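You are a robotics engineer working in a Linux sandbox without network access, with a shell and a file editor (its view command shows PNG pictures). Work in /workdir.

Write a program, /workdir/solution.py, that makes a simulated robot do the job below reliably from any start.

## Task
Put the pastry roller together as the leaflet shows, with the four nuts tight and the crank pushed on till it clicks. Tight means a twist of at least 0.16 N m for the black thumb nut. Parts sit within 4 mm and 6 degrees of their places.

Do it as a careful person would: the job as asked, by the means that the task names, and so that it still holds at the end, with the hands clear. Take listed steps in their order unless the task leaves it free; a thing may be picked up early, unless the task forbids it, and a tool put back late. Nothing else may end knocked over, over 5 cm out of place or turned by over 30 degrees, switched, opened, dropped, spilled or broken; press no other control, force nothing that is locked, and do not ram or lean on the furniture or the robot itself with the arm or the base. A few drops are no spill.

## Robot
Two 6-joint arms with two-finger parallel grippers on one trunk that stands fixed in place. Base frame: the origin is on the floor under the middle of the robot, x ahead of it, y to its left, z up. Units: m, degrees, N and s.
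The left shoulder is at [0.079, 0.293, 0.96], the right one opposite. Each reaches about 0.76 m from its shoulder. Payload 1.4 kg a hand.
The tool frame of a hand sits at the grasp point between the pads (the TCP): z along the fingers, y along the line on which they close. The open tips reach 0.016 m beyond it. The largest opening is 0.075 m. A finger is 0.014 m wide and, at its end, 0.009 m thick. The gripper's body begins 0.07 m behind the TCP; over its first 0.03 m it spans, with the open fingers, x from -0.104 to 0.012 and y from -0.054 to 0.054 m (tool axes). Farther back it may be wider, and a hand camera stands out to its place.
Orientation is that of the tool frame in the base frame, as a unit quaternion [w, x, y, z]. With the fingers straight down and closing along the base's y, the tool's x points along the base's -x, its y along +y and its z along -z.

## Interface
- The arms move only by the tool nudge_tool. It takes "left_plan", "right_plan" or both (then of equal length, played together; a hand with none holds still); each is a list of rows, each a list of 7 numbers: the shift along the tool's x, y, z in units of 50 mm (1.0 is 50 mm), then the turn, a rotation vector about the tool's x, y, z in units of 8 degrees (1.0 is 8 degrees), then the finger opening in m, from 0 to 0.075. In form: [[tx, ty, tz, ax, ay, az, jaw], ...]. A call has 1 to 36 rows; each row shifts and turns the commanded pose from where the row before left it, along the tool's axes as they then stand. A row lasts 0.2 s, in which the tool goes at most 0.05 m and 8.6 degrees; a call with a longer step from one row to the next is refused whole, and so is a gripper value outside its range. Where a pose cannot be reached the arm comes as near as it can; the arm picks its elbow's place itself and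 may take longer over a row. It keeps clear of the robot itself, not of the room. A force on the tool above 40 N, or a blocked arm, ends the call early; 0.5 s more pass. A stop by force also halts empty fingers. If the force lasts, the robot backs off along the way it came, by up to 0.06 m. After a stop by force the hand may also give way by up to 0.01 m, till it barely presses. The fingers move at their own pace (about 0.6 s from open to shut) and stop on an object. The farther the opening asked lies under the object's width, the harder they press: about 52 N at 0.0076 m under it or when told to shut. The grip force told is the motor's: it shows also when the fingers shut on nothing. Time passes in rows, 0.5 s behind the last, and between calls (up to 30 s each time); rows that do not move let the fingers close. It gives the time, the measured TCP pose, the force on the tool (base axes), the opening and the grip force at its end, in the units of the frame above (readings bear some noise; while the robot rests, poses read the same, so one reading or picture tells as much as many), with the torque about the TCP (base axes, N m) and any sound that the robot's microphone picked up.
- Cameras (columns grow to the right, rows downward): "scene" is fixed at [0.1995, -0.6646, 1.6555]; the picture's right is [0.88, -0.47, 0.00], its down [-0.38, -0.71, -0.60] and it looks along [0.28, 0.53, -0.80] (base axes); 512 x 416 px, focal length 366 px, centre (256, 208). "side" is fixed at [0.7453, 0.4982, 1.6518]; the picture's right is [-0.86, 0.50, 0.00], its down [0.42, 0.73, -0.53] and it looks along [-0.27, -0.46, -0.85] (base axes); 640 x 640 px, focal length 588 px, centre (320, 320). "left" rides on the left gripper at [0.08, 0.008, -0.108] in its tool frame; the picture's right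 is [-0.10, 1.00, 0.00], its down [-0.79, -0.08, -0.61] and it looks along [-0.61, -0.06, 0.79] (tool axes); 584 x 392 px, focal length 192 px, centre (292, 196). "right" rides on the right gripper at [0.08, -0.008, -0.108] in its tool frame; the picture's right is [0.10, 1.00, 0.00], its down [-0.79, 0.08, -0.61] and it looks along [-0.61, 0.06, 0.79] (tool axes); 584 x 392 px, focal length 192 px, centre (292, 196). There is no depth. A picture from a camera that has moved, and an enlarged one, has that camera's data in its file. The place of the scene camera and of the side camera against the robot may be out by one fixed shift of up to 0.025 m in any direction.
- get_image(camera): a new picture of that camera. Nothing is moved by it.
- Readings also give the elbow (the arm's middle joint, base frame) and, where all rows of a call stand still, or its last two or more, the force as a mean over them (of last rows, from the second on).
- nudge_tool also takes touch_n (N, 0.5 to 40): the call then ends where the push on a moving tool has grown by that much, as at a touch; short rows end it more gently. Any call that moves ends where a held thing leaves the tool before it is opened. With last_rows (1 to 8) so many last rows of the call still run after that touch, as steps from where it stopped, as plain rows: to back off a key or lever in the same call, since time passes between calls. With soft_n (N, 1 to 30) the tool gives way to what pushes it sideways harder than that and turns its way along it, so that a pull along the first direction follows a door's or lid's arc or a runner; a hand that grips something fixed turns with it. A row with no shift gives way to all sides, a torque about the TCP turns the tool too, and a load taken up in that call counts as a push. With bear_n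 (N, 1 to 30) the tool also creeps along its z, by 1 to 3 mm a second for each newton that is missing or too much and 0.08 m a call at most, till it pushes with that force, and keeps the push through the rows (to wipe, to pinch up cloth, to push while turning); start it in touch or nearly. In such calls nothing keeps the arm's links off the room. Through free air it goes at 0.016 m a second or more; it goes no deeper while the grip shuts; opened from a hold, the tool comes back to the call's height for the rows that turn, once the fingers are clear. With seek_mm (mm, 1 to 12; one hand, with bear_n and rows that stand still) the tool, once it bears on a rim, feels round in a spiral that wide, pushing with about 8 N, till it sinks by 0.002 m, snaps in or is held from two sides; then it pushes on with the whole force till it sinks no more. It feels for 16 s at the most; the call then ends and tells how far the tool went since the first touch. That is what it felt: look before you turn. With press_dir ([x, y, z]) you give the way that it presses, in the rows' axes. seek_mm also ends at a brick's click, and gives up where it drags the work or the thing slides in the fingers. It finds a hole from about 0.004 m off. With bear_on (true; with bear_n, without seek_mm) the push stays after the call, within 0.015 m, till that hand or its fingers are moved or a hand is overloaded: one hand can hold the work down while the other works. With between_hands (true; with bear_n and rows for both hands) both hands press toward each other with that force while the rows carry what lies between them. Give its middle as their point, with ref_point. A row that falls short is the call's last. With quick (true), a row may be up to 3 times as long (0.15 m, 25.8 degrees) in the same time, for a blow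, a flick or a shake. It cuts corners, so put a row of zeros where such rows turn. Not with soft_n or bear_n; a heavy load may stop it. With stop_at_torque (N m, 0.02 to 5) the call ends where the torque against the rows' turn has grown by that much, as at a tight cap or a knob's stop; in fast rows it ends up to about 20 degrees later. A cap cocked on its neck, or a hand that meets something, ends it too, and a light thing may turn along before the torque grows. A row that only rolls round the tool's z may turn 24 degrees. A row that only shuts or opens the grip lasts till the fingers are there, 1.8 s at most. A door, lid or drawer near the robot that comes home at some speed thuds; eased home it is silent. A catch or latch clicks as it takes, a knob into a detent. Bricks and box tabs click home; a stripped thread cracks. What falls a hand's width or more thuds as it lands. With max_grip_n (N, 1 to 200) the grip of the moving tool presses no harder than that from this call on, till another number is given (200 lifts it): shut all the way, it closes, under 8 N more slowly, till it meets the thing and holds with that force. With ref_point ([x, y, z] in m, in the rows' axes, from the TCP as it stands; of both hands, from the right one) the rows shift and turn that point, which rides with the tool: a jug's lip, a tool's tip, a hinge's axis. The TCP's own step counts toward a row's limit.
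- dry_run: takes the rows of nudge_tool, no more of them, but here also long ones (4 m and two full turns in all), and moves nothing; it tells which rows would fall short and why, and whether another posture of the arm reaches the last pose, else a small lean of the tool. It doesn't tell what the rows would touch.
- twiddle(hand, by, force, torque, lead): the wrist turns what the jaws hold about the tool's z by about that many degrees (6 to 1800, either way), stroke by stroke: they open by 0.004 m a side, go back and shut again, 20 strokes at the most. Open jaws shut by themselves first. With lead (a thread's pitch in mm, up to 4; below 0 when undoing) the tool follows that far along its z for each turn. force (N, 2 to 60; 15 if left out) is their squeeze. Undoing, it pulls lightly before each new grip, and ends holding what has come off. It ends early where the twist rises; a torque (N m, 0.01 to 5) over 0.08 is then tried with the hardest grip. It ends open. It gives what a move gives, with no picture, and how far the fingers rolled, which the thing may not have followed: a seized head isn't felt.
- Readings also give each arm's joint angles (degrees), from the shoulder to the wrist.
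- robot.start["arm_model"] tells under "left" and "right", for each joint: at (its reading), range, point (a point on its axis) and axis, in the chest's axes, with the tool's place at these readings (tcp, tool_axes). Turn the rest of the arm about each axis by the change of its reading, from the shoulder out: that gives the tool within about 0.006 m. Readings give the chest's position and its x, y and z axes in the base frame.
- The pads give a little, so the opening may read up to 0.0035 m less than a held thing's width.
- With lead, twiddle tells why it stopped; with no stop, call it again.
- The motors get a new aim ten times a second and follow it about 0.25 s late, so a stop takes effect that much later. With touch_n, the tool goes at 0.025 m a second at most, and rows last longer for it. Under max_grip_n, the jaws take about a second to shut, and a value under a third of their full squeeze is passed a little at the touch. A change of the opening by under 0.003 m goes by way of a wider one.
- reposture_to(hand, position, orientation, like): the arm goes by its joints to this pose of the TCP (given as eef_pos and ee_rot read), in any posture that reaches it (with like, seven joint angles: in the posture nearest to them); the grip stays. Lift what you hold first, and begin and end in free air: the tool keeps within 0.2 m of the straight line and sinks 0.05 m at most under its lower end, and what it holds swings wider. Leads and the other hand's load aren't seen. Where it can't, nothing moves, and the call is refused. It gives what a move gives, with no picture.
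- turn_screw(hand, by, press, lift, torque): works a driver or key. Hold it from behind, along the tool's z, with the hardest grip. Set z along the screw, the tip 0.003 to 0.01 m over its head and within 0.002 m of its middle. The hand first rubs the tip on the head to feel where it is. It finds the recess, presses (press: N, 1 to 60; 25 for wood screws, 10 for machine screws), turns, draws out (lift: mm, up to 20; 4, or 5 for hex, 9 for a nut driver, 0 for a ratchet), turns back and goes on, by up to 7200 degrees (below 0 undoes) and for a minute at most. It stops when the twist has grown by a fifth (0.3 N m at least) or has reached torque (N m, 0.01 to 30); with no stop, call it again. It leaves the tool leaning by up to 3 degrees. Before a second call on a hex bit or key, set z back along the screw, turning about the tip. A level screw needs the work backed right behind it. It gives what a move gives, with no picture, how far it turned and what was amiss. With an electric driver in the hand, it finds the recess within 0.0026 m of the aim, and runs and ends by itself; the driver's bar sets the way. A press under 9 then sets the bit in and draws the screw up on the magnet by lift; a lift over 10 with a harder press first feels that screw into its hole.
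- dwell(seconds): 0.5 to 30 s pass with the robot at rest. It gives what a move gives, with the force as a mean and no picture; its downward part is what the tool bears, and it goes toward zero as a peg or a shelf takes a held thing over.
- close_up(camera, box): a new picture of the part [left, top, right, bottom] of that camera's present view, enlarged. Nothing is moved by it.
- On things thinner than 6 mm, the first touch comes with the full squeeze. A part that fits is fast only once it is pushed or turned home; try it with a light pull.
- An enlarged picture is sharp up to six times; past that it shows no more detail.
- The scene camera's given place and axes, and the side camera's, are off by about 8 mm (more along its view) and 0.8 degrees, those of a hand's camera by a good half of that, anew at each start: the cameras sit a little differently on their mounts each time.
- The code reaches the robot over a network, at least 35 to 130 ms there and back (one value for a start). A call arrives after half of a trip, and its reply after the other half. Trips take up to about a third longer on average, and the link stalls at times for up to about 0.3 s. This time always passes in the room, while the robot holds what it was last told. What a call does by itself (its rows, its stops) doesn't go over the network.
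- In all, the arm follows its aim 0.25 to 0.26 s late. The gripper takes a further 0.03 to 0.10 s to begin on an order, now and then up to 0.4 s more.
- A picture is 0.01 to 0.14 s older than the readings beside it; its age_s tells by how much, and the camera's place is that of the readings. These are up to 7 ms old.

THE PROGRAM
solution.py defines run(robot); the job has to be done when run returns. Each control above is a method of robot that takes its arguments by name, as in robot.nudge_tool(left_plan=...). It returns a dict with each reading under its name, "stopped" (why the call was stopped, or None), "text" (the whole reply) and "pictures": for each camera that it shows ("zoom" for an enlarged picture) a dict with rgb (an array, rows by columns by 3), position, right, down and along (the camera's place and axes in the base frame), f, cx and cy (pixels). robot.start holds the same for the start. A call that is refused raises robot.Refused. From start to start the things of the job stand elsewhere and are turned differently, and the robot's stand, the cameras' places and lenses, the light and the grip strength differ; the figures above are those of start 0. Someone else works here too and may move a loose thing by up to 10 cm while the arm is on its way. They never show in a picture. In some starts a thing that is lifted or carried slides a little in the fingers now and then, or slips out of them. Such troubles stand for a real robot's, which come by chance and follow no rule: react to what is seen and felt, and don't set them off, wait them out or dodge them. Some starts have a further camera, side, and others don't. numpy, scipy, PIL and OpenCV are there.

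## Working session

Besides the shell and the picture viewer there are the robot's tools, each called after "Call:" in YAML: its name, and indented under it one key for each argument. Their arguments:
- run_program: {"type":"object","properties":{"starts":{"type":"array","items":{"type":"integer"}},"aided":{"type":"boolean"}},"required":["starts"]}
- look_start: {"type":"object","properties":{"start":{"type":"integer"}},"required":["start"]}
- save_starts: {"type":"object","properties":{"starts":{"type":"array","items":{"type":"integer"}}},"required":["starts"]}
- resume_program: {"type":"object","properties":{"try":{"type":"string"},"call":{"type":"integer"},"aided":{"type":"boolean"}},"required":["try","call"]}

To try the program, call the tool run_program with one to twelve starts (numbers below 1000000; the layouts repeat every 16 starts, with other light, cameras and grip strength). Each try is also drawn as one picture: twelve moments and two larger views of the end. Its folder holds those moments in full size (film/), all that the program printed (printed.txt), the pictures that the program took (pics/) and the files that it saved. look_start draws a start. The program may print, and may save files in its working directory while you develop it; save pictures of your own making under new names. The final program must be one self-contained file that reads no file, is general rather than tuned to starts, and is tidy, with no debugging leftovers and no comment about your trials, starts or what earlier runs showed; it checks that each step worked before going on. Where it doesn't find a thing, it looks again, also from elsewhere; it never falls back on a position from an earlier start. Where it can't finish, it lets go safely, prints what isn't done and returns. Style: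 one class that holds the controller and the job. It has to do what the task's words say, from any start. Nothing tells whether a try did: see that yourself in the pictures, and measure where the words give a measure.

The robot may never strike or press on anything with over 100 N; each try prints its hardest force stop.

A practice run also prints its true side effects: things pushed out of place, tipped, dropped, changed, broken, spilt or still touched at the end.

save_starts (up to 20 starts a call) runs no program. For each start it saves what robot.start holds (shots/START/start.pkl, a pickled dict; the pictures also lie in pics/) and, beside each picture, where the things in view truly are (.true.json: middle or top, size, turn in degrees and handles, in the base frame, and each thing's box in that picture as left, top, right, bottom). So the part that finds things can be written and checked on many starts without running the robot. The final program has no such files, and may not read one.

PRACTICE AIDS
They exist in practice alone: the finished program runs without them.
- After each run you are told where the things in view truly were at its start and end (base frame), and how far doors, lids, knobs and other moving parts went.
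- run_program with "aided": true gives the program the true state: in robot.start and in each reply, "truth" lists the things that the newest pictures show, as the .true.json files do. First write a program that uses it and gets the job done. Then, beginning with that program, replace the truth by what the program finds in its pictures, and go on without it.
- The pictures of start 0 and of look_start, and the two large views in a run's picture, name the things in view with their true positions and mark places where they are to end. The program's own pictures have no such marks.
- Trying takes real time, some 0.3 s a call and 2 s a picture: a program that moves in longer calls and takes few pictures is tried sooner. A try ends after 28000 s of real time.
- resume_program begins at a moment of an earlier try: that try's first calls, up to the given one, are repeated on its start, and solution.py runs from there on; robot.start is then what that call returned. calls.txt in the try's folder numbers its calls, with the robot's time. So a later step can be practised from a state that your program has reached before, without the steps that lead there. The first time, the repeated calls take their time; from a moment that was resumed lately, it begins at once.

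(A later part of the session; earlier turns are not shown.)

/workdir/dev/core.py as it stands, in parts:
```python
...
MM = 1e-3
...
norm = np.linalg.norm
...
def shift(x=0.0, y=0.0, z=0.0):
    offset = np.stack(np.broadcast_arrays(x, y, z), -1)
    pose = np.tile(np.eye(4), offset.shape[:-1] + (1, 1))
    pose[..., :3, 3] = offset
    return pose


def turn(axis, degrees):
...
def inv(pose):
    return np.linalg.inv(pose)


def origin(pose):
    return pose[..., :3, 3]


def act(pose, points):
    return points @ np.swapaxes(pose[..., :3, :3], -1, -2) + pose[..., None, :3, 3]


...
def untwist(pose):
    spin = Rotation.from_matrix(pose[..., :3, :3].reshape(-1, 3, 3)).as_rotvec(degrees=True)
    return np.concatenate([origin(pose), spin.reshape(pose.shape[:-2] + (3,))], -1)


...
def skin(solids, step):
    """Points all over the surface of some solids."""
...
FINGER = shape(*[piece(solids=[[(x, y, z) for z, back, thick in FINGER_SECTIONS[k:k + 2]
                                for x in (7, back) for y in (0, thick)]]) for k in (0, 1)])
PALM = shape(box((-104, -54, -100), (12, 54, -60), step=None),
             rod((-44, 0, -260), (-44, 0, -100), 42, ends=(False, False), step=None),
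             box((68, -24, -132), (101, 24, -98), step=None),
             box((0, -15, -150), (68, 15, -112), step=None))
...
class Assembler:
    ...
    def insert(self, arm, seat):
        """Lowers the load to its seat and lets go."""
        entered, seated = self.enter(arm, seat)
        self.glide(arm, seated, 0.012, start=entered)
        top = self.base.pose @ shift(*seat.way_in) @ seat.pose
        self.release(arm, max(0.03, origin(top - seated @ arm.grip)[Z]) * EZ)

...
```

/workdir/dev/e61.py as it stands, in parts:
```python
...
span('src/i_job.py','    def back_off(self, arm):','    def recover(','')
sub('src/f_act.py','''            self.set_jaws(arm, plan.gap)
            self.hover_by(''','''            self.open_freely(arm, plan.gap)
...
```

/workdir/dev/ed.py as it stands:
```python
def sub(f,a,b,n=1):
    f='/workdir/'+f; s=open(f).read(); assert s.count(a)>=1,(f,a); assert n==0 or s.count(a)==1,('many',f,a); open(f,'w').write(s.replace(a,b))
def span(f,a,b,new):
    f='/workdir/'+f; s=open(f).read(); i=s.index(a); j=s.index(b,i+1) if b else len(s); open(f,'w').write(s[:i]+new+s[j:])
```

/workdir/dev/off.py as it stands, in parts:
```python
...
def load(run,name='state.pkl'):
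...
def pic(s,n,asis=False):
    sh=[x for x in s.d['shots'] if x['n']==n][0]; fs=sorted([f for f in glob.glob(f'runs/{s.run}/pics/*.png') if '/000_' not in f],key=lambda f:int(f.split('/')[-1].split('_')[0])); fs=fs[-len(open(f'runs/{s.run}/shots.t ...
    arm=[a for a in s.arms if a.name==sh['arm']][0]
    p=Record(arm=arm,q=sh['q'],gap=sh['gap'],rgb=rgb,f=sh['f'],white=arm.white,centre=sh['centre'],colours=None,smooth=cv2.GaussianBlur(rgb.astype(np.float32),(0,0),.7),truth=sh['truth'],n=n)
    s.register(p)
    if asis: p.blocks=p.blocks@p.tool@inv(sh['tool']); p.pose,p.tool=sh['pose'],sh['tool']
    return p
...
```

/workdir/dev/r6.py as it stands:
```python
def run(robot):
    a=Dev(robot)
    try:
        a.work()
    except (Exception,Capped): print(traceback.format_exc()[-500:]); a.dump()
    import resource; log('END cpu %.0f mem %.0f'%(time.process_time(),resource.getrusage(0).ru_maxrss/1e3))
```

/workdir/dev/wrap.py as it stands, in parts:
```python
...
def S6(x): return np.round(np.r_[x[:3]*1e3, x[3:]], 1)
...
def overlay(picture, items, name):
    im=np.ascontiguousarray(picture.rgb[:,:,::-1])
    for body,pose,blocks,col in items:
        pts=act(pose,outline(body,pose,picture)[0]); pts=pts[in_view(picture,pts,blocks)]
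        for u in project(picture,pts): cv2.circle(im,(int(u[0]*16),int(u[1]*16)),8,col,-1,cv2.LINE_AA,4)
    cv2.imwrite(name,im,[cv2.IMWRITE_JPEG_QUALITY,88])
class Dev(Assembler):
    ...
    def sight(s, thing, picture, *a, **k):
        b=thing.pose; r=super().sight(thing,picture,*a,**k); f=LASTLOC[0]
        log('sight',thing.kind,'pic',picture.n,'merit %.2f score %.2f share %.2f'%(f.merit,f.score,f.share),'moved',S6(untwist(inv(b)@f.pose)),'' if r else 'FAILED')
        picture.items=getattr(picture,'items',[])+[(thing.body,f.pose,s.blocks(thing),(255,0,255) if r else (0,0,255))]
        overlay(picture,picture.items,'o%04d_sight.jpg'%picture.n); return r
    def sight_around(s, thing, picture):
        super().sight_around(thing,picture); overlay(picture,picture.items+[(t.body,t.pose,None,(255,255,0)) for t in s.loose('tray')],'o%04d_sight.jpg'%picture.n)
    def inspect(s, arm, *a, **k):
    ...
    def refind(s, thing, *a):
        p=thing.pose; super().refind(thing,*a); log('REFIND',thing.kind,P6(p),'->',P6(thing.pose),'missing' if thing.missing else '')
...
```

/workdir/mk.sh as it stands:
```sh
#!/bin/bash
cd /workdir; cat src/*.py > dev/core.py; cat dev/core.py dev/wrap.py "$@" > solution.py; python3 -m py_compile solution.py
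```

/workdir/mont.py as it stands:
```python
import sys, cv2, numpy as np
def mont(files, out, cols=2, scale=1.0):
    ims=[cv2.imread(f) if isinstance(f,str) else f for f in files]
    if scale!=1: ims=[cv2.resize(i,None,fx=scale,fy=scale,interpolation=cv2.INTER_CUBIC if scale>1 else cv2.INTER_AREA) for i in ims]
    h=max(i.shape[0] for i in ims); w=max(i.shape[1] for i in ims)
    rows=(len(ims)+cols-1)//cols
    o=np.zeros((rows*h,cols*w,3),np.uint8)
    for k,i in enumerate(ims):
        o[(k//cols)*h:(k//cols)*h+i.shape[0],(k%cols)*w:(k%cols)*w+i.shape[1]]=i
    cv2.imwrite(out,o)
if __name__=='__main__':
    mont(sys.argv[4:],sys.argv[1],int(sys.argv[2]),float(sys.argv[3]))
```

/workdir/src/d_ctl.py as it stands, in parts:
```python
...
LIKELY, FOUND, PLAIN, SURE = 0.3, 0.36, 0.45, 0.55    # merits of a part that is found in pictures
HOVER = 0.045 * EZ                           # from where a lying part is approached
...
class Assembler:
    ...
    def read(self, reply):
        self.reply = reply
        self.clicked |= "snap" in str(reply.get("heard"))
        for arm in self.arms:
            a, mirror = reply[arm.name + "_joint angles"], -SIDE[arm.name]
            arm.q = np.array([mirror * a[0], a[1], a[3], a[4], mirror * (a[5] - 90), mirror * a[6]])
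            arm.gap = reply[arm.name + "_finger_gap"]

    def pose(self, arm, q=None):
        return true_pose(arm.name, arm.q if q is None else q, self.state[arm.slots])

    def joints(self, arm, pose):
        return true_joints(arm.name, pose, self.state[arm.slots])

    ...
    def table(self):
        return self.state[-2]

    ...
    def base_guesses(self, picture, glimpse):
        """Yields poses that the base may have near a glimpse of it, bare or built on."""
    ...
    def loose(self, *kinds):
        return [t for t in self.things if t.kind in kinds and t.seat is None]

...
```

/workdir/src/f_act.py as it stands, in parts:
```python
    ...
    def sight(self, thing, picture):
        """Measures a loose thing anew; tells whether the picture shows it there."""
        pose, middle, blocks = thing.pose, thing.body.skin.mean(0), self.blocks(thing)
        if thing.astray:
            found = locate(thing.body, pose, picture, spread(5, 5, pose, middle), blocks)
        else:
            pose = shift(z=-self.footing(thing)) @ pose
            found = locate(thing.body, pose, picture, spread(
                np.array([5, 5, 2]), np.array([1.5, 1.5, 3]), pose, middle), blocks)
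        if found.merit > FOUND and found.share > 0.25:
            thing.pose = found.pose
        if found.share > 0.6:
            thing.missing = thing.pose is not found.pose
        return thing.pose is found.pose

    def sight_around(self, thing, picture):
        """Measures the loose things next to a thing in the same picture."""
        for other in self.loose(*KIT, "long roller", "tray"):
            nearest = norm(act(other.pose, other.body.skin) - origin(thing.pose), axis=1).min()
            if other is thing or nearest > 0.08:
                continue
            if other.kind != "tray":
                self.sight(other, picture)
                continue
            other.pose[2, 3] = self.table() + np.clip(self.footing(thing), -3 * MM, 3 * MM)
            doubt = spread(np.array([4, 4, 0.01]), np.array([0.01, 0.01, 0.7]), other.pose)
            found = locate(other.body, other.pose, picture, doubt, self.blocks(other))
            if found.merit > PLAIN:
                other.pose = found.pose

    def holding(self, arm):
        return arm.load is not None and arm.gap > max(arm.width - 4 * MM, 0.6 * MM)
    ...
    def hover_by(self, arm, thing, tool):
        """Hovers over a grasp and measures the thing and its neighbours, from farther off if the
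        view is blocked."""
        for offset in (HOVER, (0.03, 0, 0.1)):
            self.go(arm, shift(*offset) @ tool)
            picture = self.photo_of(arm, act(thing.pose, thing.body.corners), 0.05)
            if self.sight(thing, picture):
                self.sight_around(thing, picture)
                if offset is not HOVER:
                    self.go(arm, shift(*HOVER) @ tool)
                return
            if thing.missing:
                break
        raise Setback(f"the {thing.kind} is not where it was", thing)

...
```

Call:
look_start:
  start: 95

```text
t: 0.0
left_eef_pos: [0.2767, 0.4421, 1.0124]
left_ee_rot: [0.0, -0.001, 1.0, 0.004]
left_contact_force: [-0.5, 0.6, -0.1]
left_torque: [0.0, -0.01, -0.01]
left_finger_gap: 0.075
left_grasp_force: 0.0
left_joint angles: [-28.4, 5.5, 0.0, 91.4, 82.8, 90.4, -28.2]
left_elbow: [0.0998, 0.3223, 1.2244]
right_eef_pos: [0.3338, -0.2114, 0.9862]
right_ee_rot: [0.003, 0.0, 1.0, -0.002]
right_contact_force: [-0.2, 0.5, 1.0]
right_torque: [0.0, -0.01, 0.0]
right_finger_gap: 0.0754
right_grasp_force: 0.0
right_joint angles: [15.7, 12.5, 0.0, 89.3, 78.0, 90.2, 15.7]
right_elbow: [0.1322, -0.2788, 1.2187]
chest position: [-0.0001, 0.0001, 0.9599]
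chest axes: [[1.0, -0.0002, 0.0], [0.0002, 1.0, 0.0], [0.0, 0.0, 1.0]]
pictures: runs/053_start95/pics/000_scene.png, runs/053_start95/pics/000_right.png, runs/053_start95/pics/000_left.png, runs/053_start95/pics/000_side.png
```

View /workdir/runs/053_start95/pics/000_side.png

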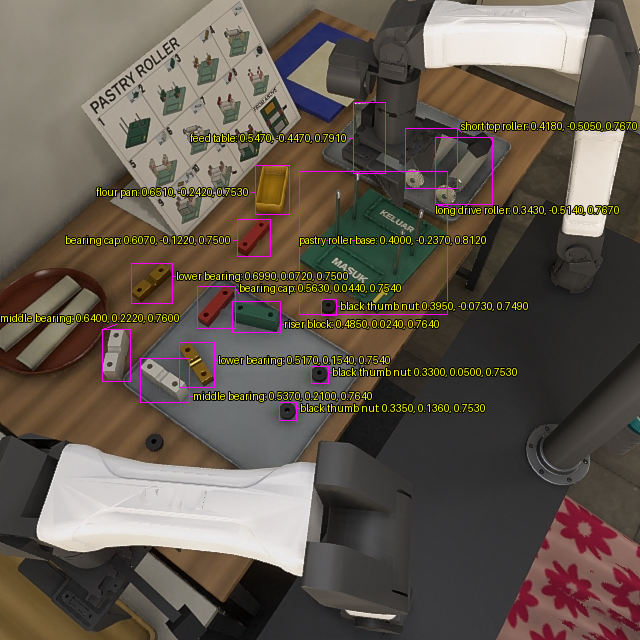

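```bash
cd /workdir && python3 - <<'E'
import numpy as np
np.set_printoptions(linewidth=200,suppress=True,precision=1)
J={int(r[0]):r for r in np.array([[float(x) for x in l.split()] for l in open('runs/051_start95/joints.txt')])}
for n in (165,166,167,168,169,264,265,266,267,272,273,274,275,276,294,295,296,316,317,318,319,337,338,339):
    if n in J:
        r=J[n]; print(n,'aim',r[17:23],'q',r[23:29],'q-aim',r[23:29]-r[17:23],'way',r[29:35],'st',np.round(r[35:38],2))
E
dev/L 051_start95 339 380 "base left|base right|sight (cap|riser|middle|nut|short|long|pan|feed|crank)" | cut -c1-170
```

```text
166 aim [-17.6  71.6  44.8  20.7  14.8  15.7] q [-17.5  70.4  45.5  20.4  14.6  15.9] q-aim [ 0.1 -1.2  0.7 -0.3 -0.2  0.2] way [-1.  1. -1.  1.  1. -1.] st [0.4 0.9 0.4]
167 aim [-17.3  71.8  44.4  19.8  14.8  15.4] q [-17.4  70.9  44.6  20.1  14.6  15.8] q-aim [-0.1 -0.9  0.2  0.3 -0.2  0.4] way [ 1.  1. -1. -1.  1. -1.] st [0.4 0.9 0.4]
168 aim [-17.3  74.6  46.3  15.7  14.8  15.2] q [-17.3  73.7  46.1  16.3  14.8  15.7] q-aim [ 0.  -0.9 -0.2  0.6  0.   0.5] way [ 1.  1.  1. -1.  1. -1.] st [0.4 0.9 0.4]
169 aim [-17.6  74.6  46.3  15.3  14.2  15.1] q [-17.5  73.9  46.   16.3  14.3  15.4] q-aim [ 0.1 -0.7 -0.3  1.   0.1  0.3] way [-1.  1.  1. -1. -1. -1.] st [0.4 0.9 0.4]
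264 aim [-9.8 59.9 60.  27.9 24.7 37. ] q [-9.7 59.2 60.1 28.3 24.6 36.7] q-aim [ 0.1 -0.7  0.1  0.4 -0.1 -0.3] way [-1.  1. -1. -1.  1.  1.] st [0.4 0.9 0.4]
265 aim [-10.1  63.4  56.3  30.9  25.1  36.2] q [-9.8 62.2 56.5 30.5 25.1 36.3] q-aim [ 0.3 -1.2  0.2 -0.4 -0.   0.1] way [-1.  1. -1.  1.  1. -1.] st [0.4 0.9 0.4]
266 aim [-10.2  67.   58.   25.7  24.7  36.1] q [-10.   63.8  56.6  23.4  25.   36.3] q-aim [ 0.2 -3.2 -1.4 -2.3  0.3  0.2] way [-1.  1.  1. -1. -1. -1.] st [0.4 0.9 0.4]
267 aim [-10.2  63.1  56.3  35.8  24.7  36.1] q [-10.2  63.2  56.6  35.1  25.   36.2] q-aim [ 0.   0.1  0.3 -0.7  0.3  0.1] way [-1. -1. -1.  1. -1. -1.] st [0.4 0.9 0.4]
272 aim [-13.7  69.9  38.4  42.   12.   20.9] q [-13.5  70.7  36.8  43.3  12.2  21.2] q-aim [ 0.2  0.8 -1.6  1.3  0.2  0.3] way [-1. -1.  1. -1. -1. -1.] st [0.4 0.9 0.4]
273 aim [-13.7  69.8  40.4  40.9  12.4  20.8] q [-13.6  70.7  39.8  41.6  12.3  21.2] q-aim [ 0.1  0.9 -0.6  0.7 -0.1  0.4] way [-1. -1.  1. -1.  1. -1.] st [0.4 0.9 1.2]
274 aim [-13.7  69.7  38.2  42.3  12.4  20.8] q [-13.6  70.6  36.9  43.   12.2  21.1] q-aim [ 0.1  0.9 -1.3  0.7 -0.2  0.3] way [-1. -1. -1.  1.  1. -1.] st [0.4 0.9 1.2]
275 aim [-13.7  73.8  43.1  36.2  12.6  20.8] q [-13.7  71.1  42.3  34.8  12.2  21. ] q-aim [ 0.  -2.7 -0.8 -1.4 -0.4  0.2] way [-1.  1.  1. -1.  1. -1.] st [0.4 0.9 0.4]
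276 aim [-13.4  71.   37.3  46.5  12.7  21.4] q [-13.5  70.8  38.2  46.1  12.4  21.2] q-aim [-0.1 -0.2  0.9 -0.4 -0.3 -0.2] way [ 1. -1. -1.  1.  1.  1.] st [0.4 0.9 0.4]
294 aim [-18.1  64.9  59.2  11.6  -8.1  -7.8] q [-18.1  63.9  60.   11.6  -8.4  -7.7] q-aim [-0.  -1.   0.8  0.  -0.3  0.1] way [-1.  1. -1. -1.  1. -1.] st [0.4 0.9 0.7]
295 aim [-17.8  68.4  59.3   7.7  -8.1  -7.8] q [-17.8  66.3  59.8   6.   -8.4  -7.6] q-aim [-0.  -2.1  0.5 -1.7 -0.3  0.2] way [ 1.  1. -1. -1.  1. -1.] st [0.4 0.9 0.9]
296 aim [-18.1  62.9  58.5  15.8  -8.   -7.8] q [-17.9  63.9  59.1  15.4  -8.2  -7.6] q-aim [ 0.2  1.   0.6 -0.4 -0.2  0.2] way [-1. -1. -1.  1.  1. -1.] st [0.4 0.9 0.9]
316 aim [-14.7  67.3  47.3  36.5   3.6   5.8] q [-14.7  66.2  48.1  36.4   3.9   6.1] q-aim [ 0.  -1.1  0.8 -0.1  0.3  0.3] way [-1.  1.  1. -1. -1. -1.] st [0.4 0.9 0.7]
317 aim [-14.8  67.8  45.4  37.2   3.3   5.6] q [-14.7  66.9  45.7  37.3   3.5   5.9] q-aim [ 0.1 -0.9  0.3  0.1  0.2  0.3] way [-1.  1. -1.  1. -1. -1.] st [0.4 0.9 0.4]
318 aim [-14.8  70.2  48.8  31.6   3.3   5.6] q [-14.8  67.8  48.8  30.7   3.3   5.8] q-aim [ 0.  -2.4 -0.  -0.9  0.   0.2] way [-1.  1.  1. -1. -1. -1.] st [0.4 0.9 0.4]
319 aim [-14.6  66.5  44.8  40.2   3.8   6.2] q [-14.7  67.1  46.   39.4   3.5   6. ] q-aim [-0.1  0.6  1.2 -0.8 -0.3 -0.2] way [ 1. -1. -1.  1.  1.  1.] st [0.4 0.9 0.4]
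337 aim [-15.5  75.4  34.1  33.4   4.1   4.7] q [-15.7  74.9  33.8  33.6   3.8   4.8] q-aim [-0.2 -0.5 -0.3  0.2 -0.3  0.1] way [ 1.  1. -1. -1.  1. -1.] st [0.4 0.9 0.4]
338 aim [-15.5  77.4  37.4  28.3   4.1   5.3] q [-15.6  76.   37.1  27.1   4.    5.3] q-aim [-0.1 -1.4 -0.3 -1.2 -0.1  0. ] way [ 1.  1.  1. -1.  1.  1.] st [0.4 0.9 0.4]
339 aim [-15.8  73.3  32.7  37.3   3.6   4.5] q [-15.7  73.5  33.9  36.6   3.9   4.7] q-aim [ 0.1  0.2  1.2 -0.7  0.3  0.2] way [-1. -1. -1.  1. -1. -1.] st [0.4 0.9 0.4]
[339 976] glide True off [-7.3 1.8 -6.1 0.2 1.8 -0.3] F [4.2, -1.6, -0.8]
[339 976] SETBACK the fingers did not get to the lower bearing
[339 976] STEP 3 lower bearing
[339 976] DRAG lower bearing [681.1 105.6 738.9 39.5 1. ]
[340 994] shut 0.0
[342 997] sight lower bearing pic 342 merit 0.61 score 0.61 share 1.00 moved [-2. -1.5 2.3 -0.5 -0.3 -0.2] 
[345 1000] settle 2 [-7.6 -0.9 -5.3 0.1 -0.7 -0.1] -> [1.1 1.2 -0.4 -0.4 0.5 0.1]
[353 1017] search lower bearing 3 [672.1 94.9 741.6 25.5 1.2] 0.69
[353 1017] REFIND lower bearing [654.6 88.2 741.2 39.3 1.2] -> [673. 95.5 739.9 25.4 2.7] 
[356 1046] sight lower bearing pic 356 merit 0.66 score 0.66 share 1.00 moved [-1.4 -4.2 -0.4 -0.3 1.8 -0.8] 
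[356 1046] PICK lower bearing left cost 38.6 skew 45 gap 71 tool [661.5 105.9 761.3 158.8 135.1] grip [0. 20.4 21.9]
[357 1057] glide True off [-2.4 2.4 -5.1 -0.4 0.8 -0.3] F [-5.1, 1.3, 1.6]
[359 1059] settle 3 [-10. 4.3 -13. -1.8 0.1 0.8] -> [-0.5 -1.2 -1.2 0.3 -0.1 0. ]
[361 1061] settle 1 [-4.6 1.3 -0.9 -0.1 -0.7 0.2] -> [-4.1 -0.8 -0.5 -0.1 -0.6 0.1]
[363 1062] settle 2 [-4.1 -0.8 -0.5 -0.1 -0.6 0.1] -> [-4.5 -0.2 -0.2 0. -0.8 0. ]
[364 1064] shut 21.8
[365 1066] glide True off [-21.5 7. -33.2 0.3 6.2 -0.5] F [0.6, 0.2, -3.7]
[366 1066] inspect lower bearing pic 366 merit 0.84 score 0.84 share 1.00 gap 21.8 moved [-3. -0.1 1.5 -0.5 0.4 -0.5] 
[368 1072] release lower bearing [-68.1 -166.3 2.9 -85.8 0.6]
[370 1075] glide True off [4. -4.5 9.1 1. -1.1 -0.9] F [0.7, 0.3, 0.1]
[371 1075] sight lower bearing pic 371 merit 0.63 score 0.63 share 1.00 moved [-4.2 -1. 0.7 -0.3 -0.2 -0.6] 
[375 1089] sight lower bearing pic 375 merit 0.78 score 0.78 share 1.00 moved [-0.9 -0.4 -1.6 -0.4 -0.3 -0. ] 
[375 1089] PICK lower bearing right cost 5.0 skew 0 gap 42 tool [474.9 -80.2 763.8 179.3 171.8] grip [0. 1.2 24.4]
[377 1094] glide True off [2.2 1.9 4.7 -0.4 -0.6 -0.2] F [-2.1, -1.6, -1.4]
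[378 1094] settle 3 [-3.9 1. -12.2 0.7 0.2 -0.1] -> [-2.6 0.7 -0.7 -0.2 -0.6 0.1]
[379 1096] glide True off [-5. -3.2 -5.2 0.5 1.3 0.2] F [-0.8, -0.4, 0.3]
[380 1096] glide True off [3.6 2. 3.2 -0.3 -0.7 0.1] F [-1.1, -1.0, -1.8]
[380 1096] settle 1 [5.6 -3.3 4.5 0.5 1.3 0.2] -> [-4. 2.1 -2.6 -0.3 -0.7 0.1]
```

```bash
cd /workdir && cat > dev/d34.py <<'E'
import sys; sys.path.insert(0,'dev')
from off import *
from scipy.spatial import cKDTree
run=sys.argv[1]
J={int(r[0]):r for r in np.array([[float(x) for x in l.split()] for l in open(f'runs/{run}/joints.txt')])}
fs=skin(FINGER.solids,2*MM); ps=skin(PALM.solids,5*MM)
for a in sys.argv[2:]:
    pk,n,gap=a.split(':'); n=int(n); g=float(gap)*MM/2; s=load(run,pk); arm=s.arms[int(J[n][1])]
    q=J[n][23:29]; T=s.pose(arm,q)
    pts=np.r_[ps,fs+[0,g,0],fs*[1,-1,1]-[0,g,0]]; P=act(T,pts); out=[]
    for t in s.things:
        if norm(origin(t.pose-T))<.35:
            d,_=cKDTree(act(t.pose,skin(t.body.solids,3*MM))).query(P); out.append((d.min()*1e3,t.kind,pts[d.argmin()]*1e3,P[d.argmin()]*1e3))
    print(n,np.round(q),'tcp',T[:3,3]*1e3,'z',T[:3,2],'x',T[:3,0],'table',s.table()); 
    for o in sorted(out,key=lambda o:o[0])[:3]: print('     %.1f'%o[0],*o[1:])
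E
export OMP_NUM_THREADS=1; python3 dev/d34.py 051_start95 back267.pkl:266:34 back276.pkl:275:48 back296.pkl:295:71 back319.pkl:318:57 back339.pkl:338:57; python3 mont.py /tmp/m.png 2 1.2 runs/051_start95/o0263_sight.jpg runs/051_start95/o0271_sight.jpg runs/051_start95/o0293_sight.jpg runs/051_start95/o0314_sight.jpg
```

```text
266 [-10.  64.  57.  23.  25.  36.] tcp [646.19 146.46 793.98] z [ 0.45 -0.48 -0.75] x [-0.43  0.62 -0.65] table 0.7403698519785104
     15.7 lower bearing [  7. -26.  16.] [630.08 127.11 775.35]
     22.4 middle bearing [ 7.   26.31 -2.75] [662.54 168.4  793.5 ]
     26.0 middle bearing [101. -24. -98.] [539.88 241.57 799.81]
275 [-14.  71.  42.  35.  12.  21.] tcp [642.62 134.62 779.31] z [ 0.45 -0.29 -0.84] x [-0.67  0.52 -0.54] table 0.7403698519785104
     6.5 lower bearing [  7. -24.  16.] [630.85 114.24 761.22]
     14.2 middle bearing [  7.    33.44 -10.25] [653.24 168.12 785.39]
     24.0 middle bearing [101. -16. -98.] [521.77 202.93 807.4 ]
295 [-18.  66.  60.   6.  -8.  -8.] tcp [671.6  119.07 779.64] z [ 0.74 -0.06 -0.67] x [-0.66  0.06 -0.74] table 0.7403698519785104
     7.3 lower bearing [  7.  -35.5  16. ] [675.72  83.2  763.45]
     16.3 middle bearing [  7.   48.5 -23.2] [653.96 169.21 790.32]
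     34.1 cap [101. -24. -98.] [529.65 107.5  769.67]
318 [-15.  68.  49.  31.   3.   6.] tcp [636.6  139.2  779.94] z [ 0.5  -0.16 -0.85] x [-0.79  0.3  -0.53] table 0.7403698519785104
     5.1 middle bearing [ 7.   37.66  6.63] [647.33 175.61 771.54]
     8.5 lower bearing [  1.24 -28.5   16.  ] [633.91 110.22 765.02]
     26.6 middle bearing [101.  16. -98.] [512.63 200.8  809.91]
338 [-16.  76.  37.  27.   4.   5.] tcp [673.74 117.16 771.92] z [ 0.59 -0.21 -0.78] x [-0.72  0.29 -0.63] table 0.7403698519785104
     5.8 lower bearing [ -4.53 -28.5   16.  ] [676.41  85.86 761.81]
     10.2 middle bearing [101.  24. -98.] [551.11 189.11 784.8 ]
     23.8 middle bearing [  7.    45.7  -34.24] [664.54 169.06 794.97]
```

View /tmp/m.png

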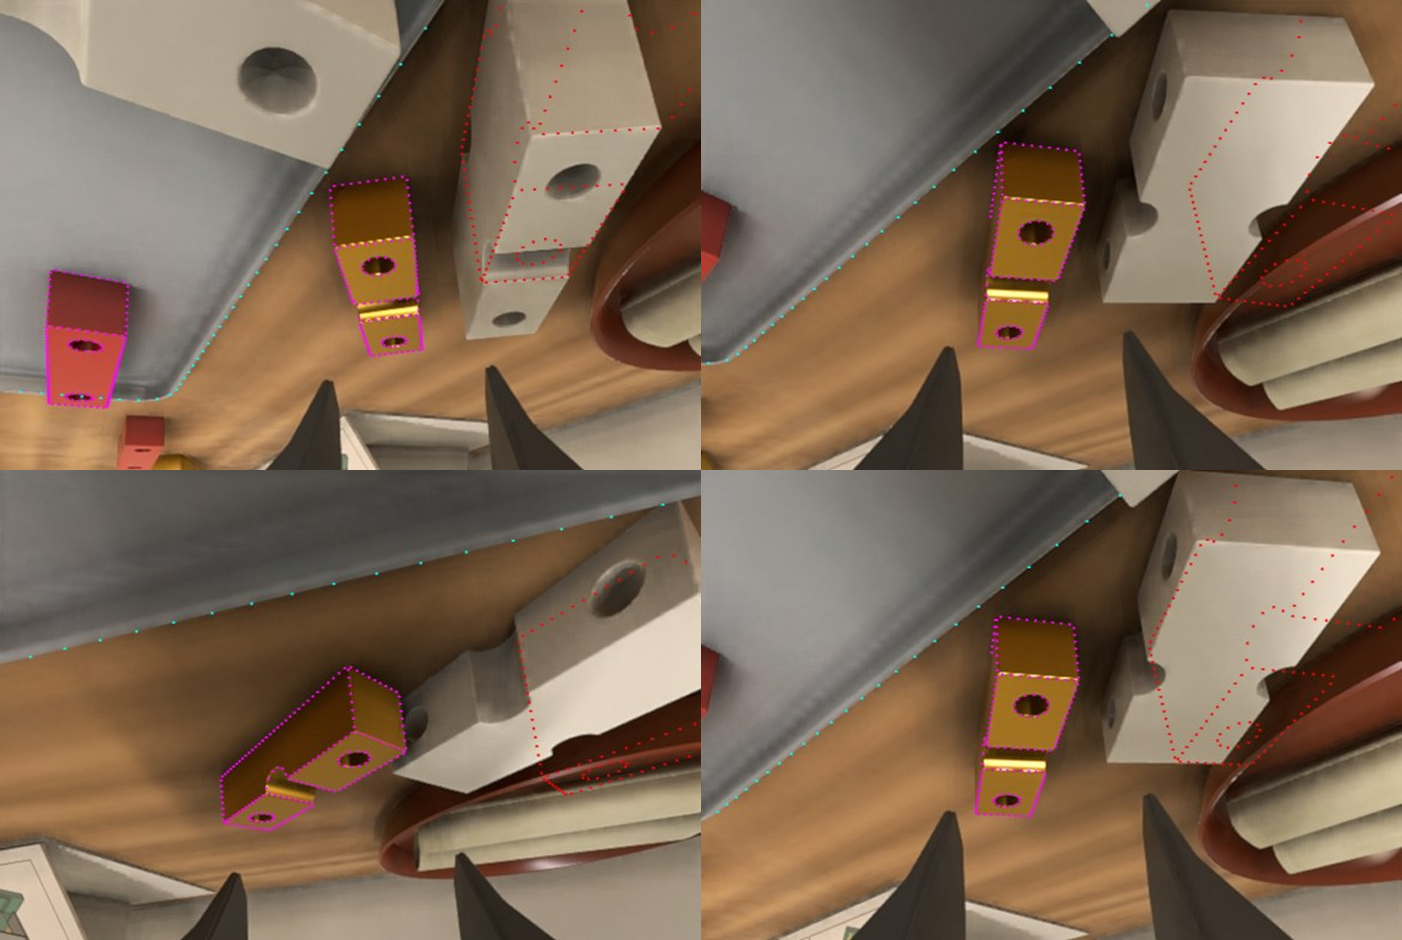

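```bash
cd /workdir && grep -H "sight .*FAILED" runs/051_*/log.txt | sed 's/runs.051_start//; s/.log.txt//' | awk '{for(i=1;i<=NF;i++) if($i=="share") s=$(i+1); if (s>0.3) print}' | cut -c1-150 | head -70; grep -c "sight " runs/051_*/log.txt | tr '\n' ' '; grep -n "sight middle" runs/051_start95/log.txt | head -14 | cut -c1-150
```

```text
104:[117 227] sight lower bearing pic 117 merit 0.11 score 0.14 share 1.00 moved [-4.6 -6.1 -2.   3.3 -0.2  0.4] FAILED
105:[65 185] sight nut pic 65 merit 0.04 score 0.06 share 0.83 moved [ 1.1 -2.3  0.1  0.1  0.1 -0. ] FAILED
106:[860 1736] sight nut pic 860 merit 0.33 score 0.35 share 0.91 moved [-1.3 -2.3 -0.1 -4.7 -4.8  0. ] FAILED
106:[872 1772] sight nut pic 872 merit 0.30 score 0.36 share 0.80 moved [ 0.5 -0.6 -8.4 -3.4  6.2 -0.6] FAILED
106:[881 1812] sight nut pic 881 merit 0.27 score 0.31 share 0.75 moved [-0.9  4.  -8.3  5.9  1.3 -0. ] FAILED
106:[1019 2122] sight nut pic 1019 merit 0.31 score 0.35 share 0.85 moved [ 4.9 -3.4 -8.9 -9.9 -7.8  0.2] FAILED
106:[1066 2233] sight nut pic 1066 merit 0.20 score 0.27 share 1.00 moved [ 3.8 -2.4 -0.6 -5.2 -3.   0. ] FAILED
106:[1077 2266] sight nut pic 1077 merit 0.20 score 0.26 share 0.90 moved [-1.1  2.6 -4.6  2.3  0.6  0.1] FAILED
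106:[1175 2491] sight nut pic 1175 merit 0.32 score 0.33 share 0.96 moved [-4.8  2.3 -1.9 -1.5 -0.4 -0.1] FAILED
94:[734 1688] sight feed table pic 734 merit 0.12 score 0.14 share 1.00 moved [ 6.   3.5 -0.3  0.7 -0.2 -1.1] FAILED
95:[209 487] sight lower bearing pic 209 merit 0.01 score 0.02 share 1.00 moved [-1.4  4.9  0.8  0.9  0.4 -0.8] FAILED
95:[263 665] sight middle bearing pic 263 merit 0.27 score 0.32 share 0.58 moved [-10.6   3.9   0.7  -0.1  -0.   -1.8] FAILED
95:[271 700] sight middle bearing pic 271 merit 0.15 score 0.18 share 0.50 moved [ 6.  -2.8  4.3 -2.6 -1.   1.1] FAILED
95:[279 746] sight middle bearing pic 279 merit 0.29 score 0.38 share 0.66 moved [-1.5  1.8  0.2  2.   1.3 -6.1] FAILED
95:[293 798] sight middle bearing pic 293 merit 0.30 score 0.37 share 0.42 moved [-4.5  2.4  0.4 -0.3  0.7  0.6] FAILED
95:[300 826] sight middle bearing pic 300 merit 0.19 score 0.26 share 0.34 moved [ 2.8  4.8  2.3  0.4 -0.6 -1.1] FAILED
95:[314 875] sight middle bearing pic 314 merit 0.18 score 0.20 share 0.56 moved [-7.8 -7.7  4.3 -2.4  1.8  3.5] FAILED
95:[322 916] sight middle bearing pic 322 merit 0.21 score 0.28 share 0.61 moved [-2.7 -0.7  3.5  1.2  0.3 -2. ] FAILED
95:[441 1203] sight middle bearing pic 441 merit 0.33 score 0.42 share 0.81 moved [-3.9 -1.3  0.2  4.1  2.7 -2.6] FAILED
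96:[111 262] sight cap pic 111 merit 0.33 score 0.37 share 0.52 moved [-9.5  5.1 -0.6  0.5  0.5  1.2] FAILED
96:[358 714] sight cap pic 358 merit 0.13 score 0.16 share 1.00 moved [-4.   7.1 -1.4  0.7 -0.1 -4.2] FAILED
97:[545 1165] sight nut pic 545 merit 0.04 score 0.06 share 1.00 moved [-5.2 -8.7 -2.3 -0.  -0.   0. ] FAILED
98:[732 1669] sight pan pic 732 merit 0.21 score 0.30 share 0.94 moved [-3.2 -9.7  0.5  1.1 -0.3 -0.3] FAILED
runs/051_start100/log.txt:33 runs/051_start104/log.txt:34 runs/051_start105/log.txt:34 runs/051_start106/log.txt:38 runs/051_start107/log.txt:43 runs/051_start108/log.txt:34 runs/051_start93/log.txt:26 runs/051_start94/log.txt:27 runs/051_start95/log.txt:59 runs/051_start96/log.txt:45 runs/051_start97/log.txt:25 runs/051_start98/log.txt:28 109:[112 245] sight middle bearing pic 112 merit 0.77 score 0.78 share 1.00 moved [-6.   0.9  3.1  0.1 -0.8 -0.1] 
186:[250 612] sight middle bearing pic 250 merit 0.57 score 0.78 share 0.26 moved [-4.9 -7.7  3.5  0.4  0.5 -0.3] 
193:[263 665] sight middle bearing pic 263 merit 0.27 score 0.32 share 0.58 moved [-10.6   3.9   0.7  -0.1  -0.   -1.8] FAILED
202:[271 700] sight middle bearing pic 271 merit 0.15 score 0.18 share 0.50 moved [ 6.  -2.8  4.3 -2.6 -1.   1.1] FAILED
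215:[279 746] sight middle bearing pic 279 merit 0.29 score 0.38 share 0.66 moved [-1.5  1.8  0.2  2.   1.3 -6.1] FAILED
220:[293 798] sight middle bearing pic 293 merit 0.30 score 0.37 share 0.42 moved [-4.5  2.4  0.4 -0.3  0.7  0.6] FAILED
230:[300 826] sight middle bearing pic 300 merit 0.19 score 0.26 share 0.34 moved [ 2.8  4.8  2.3  0.4 -0.6 -1.1] FAILED
237:[314 875] sight middle bearing pic 314 merit 0.18 score 0.20 share 0.56 moved [-7.8 -7.7  4.3 -2.4  1.8  3.5] FAILED
248:[322 916] sight middle bearing pic 322 merit 0.21 score 0.28 share 0.61 moved [-2.7 -0.7  3.5  1.2  0.3 -2. ] FAILED
337:[441 1203] sight middle bearing pic 441 merit 0.63 score 0.64 share 1.00 moved [ 0.4 -7.   3.3  0.8  0.2  2.4] 
338:[441 1203] sight middle bearing pic 441 merit 0.33 score 0.42 share 0.81 moved [-3.9 -1.3  0.2  4.1  2.7 -2.6] FAILED
360:[469 1266] sight middle bearing pic 469 merit 0.73 score 0.79 share 1.00 moved [-0.3 -0.6 -1.   0.4  3.5  0.7] 
369:[480 1285] sight middle bearing pic 480 merit 0.78 score 0.78 share 1.00 moved [-0.1 -1.1 -1.8 -0.   0.1 -0.4] 
370:[484 1298] sight middle bearing pic 484 merit 0.70 score 0.74 share 1.00 moved [-1.8  2.  -2.7  0.2 -0.6  0.3] 
```

```bash
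cd /workdir && cat > dev/e63.py <<'E'
import sys; sys.path.insert(0,'dev')
from ed import *
sub('src/f_act.py','if found.share > 0.6:','if found.share > 0.45:')
sub('src/f_act.py','''        """Measures the loose things next to a thing in the same picture."""
        for other''','''        """Measures the loose things next to a thing in the same picture; gives those that are no
        longer at their places."""
        gone = []
        for other''')
sub('src/f_act.py','''            if other is thing or nearest > 0.08:
                continue
            if other.kind != "tray":
                self.sight(other, picture)
                continue
''','''            if other is thing or other.missing or nearest > 0.08:
                continue
            if other.kind != "tray":
                self.sight(other, picture)
                gone += [other] * other.missing
                continue
''')
sub('src/f_act.py','''            if found.merit > PLAIN:
                other.pose = found.pose
''','''            if found.merit > PLAIN:
                other.pose = found.pose
        return gone
''')
sub('src/f_act.py','''                self.sight_around(thing, picture)
                if offset is not HOVER:
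''','''                gone = self.sight_around(thing, picture)
                for other in gone:
                    self.refind(other)
                if gone or offset is not HOVER:
''')
sub('dev/wrap.py',"super().sight_around(thing,picture); overlay(picture,picture.items+[(t.body,t.pose,None,(255,255,0)) for t in s.loose('tray')],'o%04d_sight.jpg'%picture.n)","r=super().sight_around(thing,picture); overlay(picture,picture.items+[(t.body,t.pose,None,(255,255,0)) for t in s.loose('tray')],'o%04d_sight.jpg'%picture.n); return r")
E
python3 dev/e63.py && ./mk.sh dev/r6.py && export OMP_NUM_THREADS=1 && cat > dev/d35.py <<'E'
import sys; sys.path.insert(0,'dev')
from off import *
import re
# base_guesses on a built machine, from wrong guesses
s=load('051_start104','s16.pkl'); ns=[x['n'] for x in s.d['shots']]
log=open('runs/051_start104/log.txt').read(); pics=[int(m) for m in re.findall(r'base \w+ pic (\d+)',log) if int(m) in ns][-3:]
B=s.base.pose
for n in pics:
  p=pic(s,n)
  for d in ((.03,-.02,8),(-.015,.045,-15)):
    t0=time.time(); g=B@shift(*d[:2])@turn(Z,d[2]); print(n,[S6(untwist(inv(B)@x)) for x in s.base_guesses(p,g)],'%.1fs'%(time.time()-t0),flush=True)
E
python3 dev/d35.py; grep -n "BASE\|base is not\|SETBACK" runs/051_start105/log.txt | head
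```

```text
852 [array([-1.7,  4.1,  3. ,  0.6,  0. ,  3.4])] 11.4s
852 [array([ 4.4, -5.2,  2.2,  0.5, -0.6, -4.3])] 11.0s
855 [array([ 3.5, -2.2, -0.9, -0.4, -0.9, -1.7])] 11.2s
855 [array([ 4.4, -3. , -1.2, -0.4, -0.9, -2.6])] 10.5s
861 [array([-0.7,  0.9,  3.2,  0.3, -0.2,  0.7])] 11.4s
861 [array([-3.2, -0.2,  4.3,  0.2, -0.7,  1. ])] 10.8s
59:[65 185] SETBACK the nut is not where it was
588:[783 1797] SETBACK the base is not where it was
589:[800 1828] SETBACK the base was not found
590:[817 1853] SETBACK the base was not found
591:[834 1878] SETBACK the base was not found
592:[851 1904] SETBACK the base was not found
593:[868 1929] SETBACK the base was not found
594:[885 1955] SETBACK the base was not found
```

Call:
run_program:
  starts: [121,122,123,127]

```text
start 121: the program ran to its end; ended at 2078 s after 994 calls; force stops 0; side effects: none; picture: runs/054_start121/film.png
truly, at the start (base frame, m): pastry roller base middle [0.363, -0.249, 0.812], turned 93.0 degrees; riser block middle [0.309, 0.235, 0.764], turned 89.0 degrees; riser block middle [0.361, 0.025, 0.764], turned 134.0 degrees; lower bearing middle [0.34, 0.085, 0.754], turned -90.0 degrees; lower bearing middle [0.286, 0.15, 0.754], turned 117.0 degrees; middle bearing middle [0.362, -0.075, 0.76], turned -137.0 degrees; middle bearing middle [0.229, 0.321, 0.76], turned 156.0 degrees; bearing cap middle [0.472, 0.087, 0.754], turned -25.0 degrees; bearing cap middle [0.554, -0.115, 0.75], turned 179.0 degrees; long drive roller middle [0.236, -0.517, 0.767], turned 180.0 degrees; short top roller middle [0.311, -0.508, 0.767], turned 180.0 degrees; feed table middle [0.44, -0.422, 0.791], turned -11.0 degrees; flour pan middle [0.544, -0.307, 0.753],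 turned 78.0 degrees; black thumb nut middle [0.274, 0.005, 0.753], turned -102.0 degrees; black thumb nut middle [0.196, -0.198, 0.749], turned -149.0 degrees; black thumb nut middle [0.461, 0.21, 0.753], turned -135.0 degrees
truly, at the end (base frame, m): pastry roller base middle [0.363, -0.249, 0.812], turned 93.0 degrees; riser block middle [0.367, -0.319, 0.776], turned 93.0 degrees; riser block middle [0.359, -0.179, 0.776], turned 93.0 degrees; lower bearing middle [0.359, -0.178, 0.806], turned -87.0 degrees; lower bearing middle [0.367, -0.319, 0.806], turned 93.0 degrees; middle bearing middle [0.359, -0.179, 0.836], turned 93.0 degrees; middle bearing middle [0.366, -0.319, 0.836], turned 93.0 degrees; bearing cap middle [0.366, -0.319, 0.866], turned -87.0 degrees; bearing cap middle [0.359, -0.18, 0.866], turned -87.0 degrees; long drive roller middle [0.363, -0.249, 0.816], turned 3.0 degrees; short top roller middle [0.362, -0.255, 0.856], turned 3.0 degrees; feed table middle [0.439, -0.246, 0.803], turned -87.0 degrees; flour pan middle [0.286, -0.254, 0.769], turned 94.0 degrees; black thumb nut middle [0.386, -0.177, 0.885], turned -48.0 degrees; black thumb nut middle [0.331, -0.181, 0.885], turned 13.0 degrees; black thumb nut middle [0.395, -0.317, 0.885], turned -88.0 degrees
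[68] the fingers did not get to the nut
[258] the middle bearing does not sit at its place
[299] the middle bearing does not sit at its place
[337] the middle bearing does not sit at its place
[373] the middle bearing does not sit at its place
[411] the middle bearing does not sit at its place
[447] the middle bearing does not sit at its place

start 122: the program ran to its end; ended at 2220 s after 1108 calls; force stops 0; side effects: none; picture: runs/054_start122/film.png
truly, at the start (base frame, m): pastry roller base middle [0.51, -0.082, 0.812], turned -105.0 degrees; riser block middle [0.267, 0.033, 0.76], turned -161.0 degrees; riser block middle [0.39, 0.175, 0.764], turned -90.0 degrees; lower bearing middle [0.515, 0.225, 0.754], turned 68.0 degrees; lower bearing middle [0.376, 0.337, 0.754], turned -104.0 degrees; middle bearing middle [0.433, 0.083, 0.76], turned -76.0 degrees; middle bearing middle [0.496, 0.318, 0.764], turned -176.0 degrees; bearing cap middle [0.502, 0.175, 0.754], turned -90.0 degrees; bearing cap middle [0.576, 0.081, 0.75], turned 77.0 degrees; long drive roller middle [0.286, -0.367, 0.767], turned 180.0 degrees; short top roller middle [0.361, -0.358, 0.767], turned 180.0 degrees; feed table middle [0.582, -0.268, 0.789], turned 14.0 degrees; flour pan middle [0.44, -0.305, 0.757], turned -90.0 degrees; black thumb nut middle [0.237, 0.432, 0.749], turned 2.0 degrees; black thumb nut middle [0.296, 0.331, 0.753], turned -135.0 degrees; black thumb nut middle [0.298, -0.048, 0.749], turned -128.0 degrees
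truly, at the end (base frame, m): pastry roller base middle [0.51, -0.082, 0.812], turned -105.0 degrees; riser block middle [0.493, -0.15, 0.776], turned 75.0 degrees; riser block middle [0.528, -0.015, 0.776], turned -105.0 degrees; lower bearing middle [0.528, -0.014, 0.806], turned 75.0 degrees; lower bearing middle [0.492, -0.15, 0.806], turned -105.0 degrees; middle bearing middle [0.492, -0.15, 0.836], turned -105.0 degrees; middle bearing middle [0.528, -0.014, 0.836], turned -105.0 degrees; bearing cap middle [0.492, -0.149, 0.866], turned -105.0 degrees; bearing cap middle [0.528, -0.014, 0.866], turned 75.0 degrees; long drive roller middle [0.51, -0.081, 0.816], turned 165.0 degrees; short top roller middle [0.511, -0.076, 0.856], turned -15.0 degrees; feed table middle [0.435, -0.063, 0.803], turned 75.0 degrees; flour pan middle [0.587, -0.103, 0.772], turned 75.0 degrees; black thumb nut middle [0.555, -0.021, 0.885], turned 3.0 degrees; black thumb nut middle [0.465, -0.143, 0.885], turned 103.0 degrees; black thumb nut middle [0.519, -0.157, 0.885], turned 55.0 degrees
[144] the fingers did not get to the lower bearing
[154] the fingers did not get to the lower bearing
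[471] no grasp for the nut is within reach
[853] no grasp for the nut is within reach

start 123: the program ran to its end; ended at 1662 s after 771 calls; force stops 0; side effects: none; picture: runs/054_start123/film.png
truly, at the start (base frame, m): pastry roller base middle [0.419, 0.081, 0.812], turned -82.0 degrees; riser block middle [0.418, 0.595, 0.76], turned 83.0 degrees; riser block middle [0.57, 0.368, 0.764], turned 52.0 degrees; lower bearing middle [0.598, 0.611, 0.75], turned -124.0 degrees; lower bearing middle [0.438, 0.424, 0.754], turned -93.0 degrees; middle bearing middle [0.644, 0.231, 0.76], turned -64.0 degrees; middle bearing middle [0.552, 0.505, 0.764], turned -90.0 degrees; bearing cap middle [0.673, 0.358, 0.75], turned 130.0 degrees; bearing cap middle [0.633, 0.131, 0.75], turned 39.0 degrees; long drive roller middle [0.336, -0.217, 0.767], turned 180.0 degrees; short top roller middle [0.411, -0.208, 0.767], turned 180.0 degrees; feed table middle [0.621, 0.009, 0.787], turned 116.0 degrees; flour pan middle [0.491, -0.174, 0.757], turned 105.0 degrees; black thumb nut middle [0.416, 0.479, 0.753], turned 109.0 degrees; black thumb nut middle [0.473, 0.504, 0.753], turned 125.0 degrees; black thumb nut middle [0.355, 0.458, 0.753], turned -8.0 degrees
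truly, at the end (base frame, m): pastry roller base middle [0.419, 0.081, 0.812], turned -82.0 degrees; riser block middle [0.428, 0.012, 0.776], turned 98.0 degrees; riser block middle [0.41, 0.15, 0.776], turned 97.0 degrees; lower bearing middle [0.41, 0.151, 0.806], turned -83.0 degrees; lower bearing middle [0.427, 0.011, 0.806], turned -83.0 degrees; middle bearing middle [0.41, 0.151, 0.836], turned -83.0 degrees; middle bearing middle [0.427, 0.011, 0.836], turned -83.0 degrees; bearing cap middle [0.41, 0.15, 0.866], turned 97.0 degrees; bearing cap middle [0.427, 0.011, 0.866], turned 97.0 degrees; long drive roller middle [0.419, 0.077, 0.816], turned -173.0 degrees; short top roller middle [0.418, 0.088, 0.856], turned -173.0 degrees; feed table middle [0.343, 0.072, 0.803], turned 98.0 degrees; flour pan middle [0.495, 0.092, 0.769], turned 98.0 degrees; black thumb nut middle [0.4, 0.008, 0.885], turned 125.0 degrees; black thumb nut middle [0.456, 0.015, 0.885], turned 44.0 degrees; black thumb nut middle [0.382, 0.147, 0.885], turned 72.0 degrees

start 127: the program ran to its end; ended at 1896 s after 842 calls; force stops 0; side effects: none; picture: runs/054_start127/film.png
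truly, at the start (base frame, m): pastry roller base middle [0.4, -0.237, 0.812], turned 175.0 degrees; riser block middle [0.318, 0.3, 0.76], turned 167.0 degrees; riser block middle [0.485, 0.024, 0.764], turned 110.0 degrees; lower bearing middle [0.517, 0.154, 0.754], turned 70.0 degrees; lower bearing middle [0.699, 0.072, 0.75], turned 177.0 degrees; middle bearing middle [0.64, 0.222, 0.76], turned -147.0 degrees; middle bearing middle [0.537, 0.21, 0.764], turned -90.0 degrees; bearing cap middle [0.607, -0.122, 0.75], turned 3.0 degrees; bearing cap middle [0.563, 0.044, 0.754], turned 2.0 degrees; long drive roller middle [0.343, -0.514, 0.767], turned 179.0 degrees; short top roller middle [0.418, -0.505, 0.767], turned 179.0 degrees; feed table middle [0.547, -0.447, 0.791], turned 128.0 degrees; flour pan middle [0.651, -0.242, 0.753], turned -61.0 degrees; black thumb nut middle [0.395, -0.073, 0.749], turned -33.0 degrees; black thumb nut middle [0.33, 0.05, 0.753], turned -93.0 degrees; black thumb nut middle [0.335, 0.136, 0.753], turned -95.0 degrees
truly, at the end (base frame, m): pastry roller base middle [0.4, -0.237, 0.812], turned 175.0 degrees; riser block middle [0.47, -0.242, 0.776], turned 175.0 degrees; riser block middle [0.331, -0.232, 0.776], turned 176.0 degrees; lower bearing middle [0.33, -0.231, 0.806], turned -5.0 degrees; lower bearing middle [0.469, -0.242, 0.806], turned -5.0 degrees; middle bearing middle [0.33, -0.231, 0.836], turned 175.0 degrees; middle bearing middle [0.47, -0.242, 0.836], turned 176.0 degrees; bearing cap middle [0.331, -0.231, 0.866], turned -5.0 degrees; bearing cap middle [0.469, -0.242, 0.866], turned 176.0 degrees; long drive roller middle [0.399, -0.237, 0.816], turned 85.0 degrees; short top roller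 middle [0.408, -0.236, 0.856], turned -95.0 degrees; feed table middle [0.406, -0.159, 0.803], turned 175.0 degrees; flour pan middle [0.393, -0.314, 0.769], turned -5.0 degrees; black thumb nut middle [0.332, -0.203, 0.885], turned 104.0 degrees; black thumb nut middle [0.328, -0.259, 0.885], turned -53.0 degrees; black thumb nut middle [0.467, -0.27, 0.885], turned -137.0 degrees
[158] the fingers did not close on the lower bearing
```

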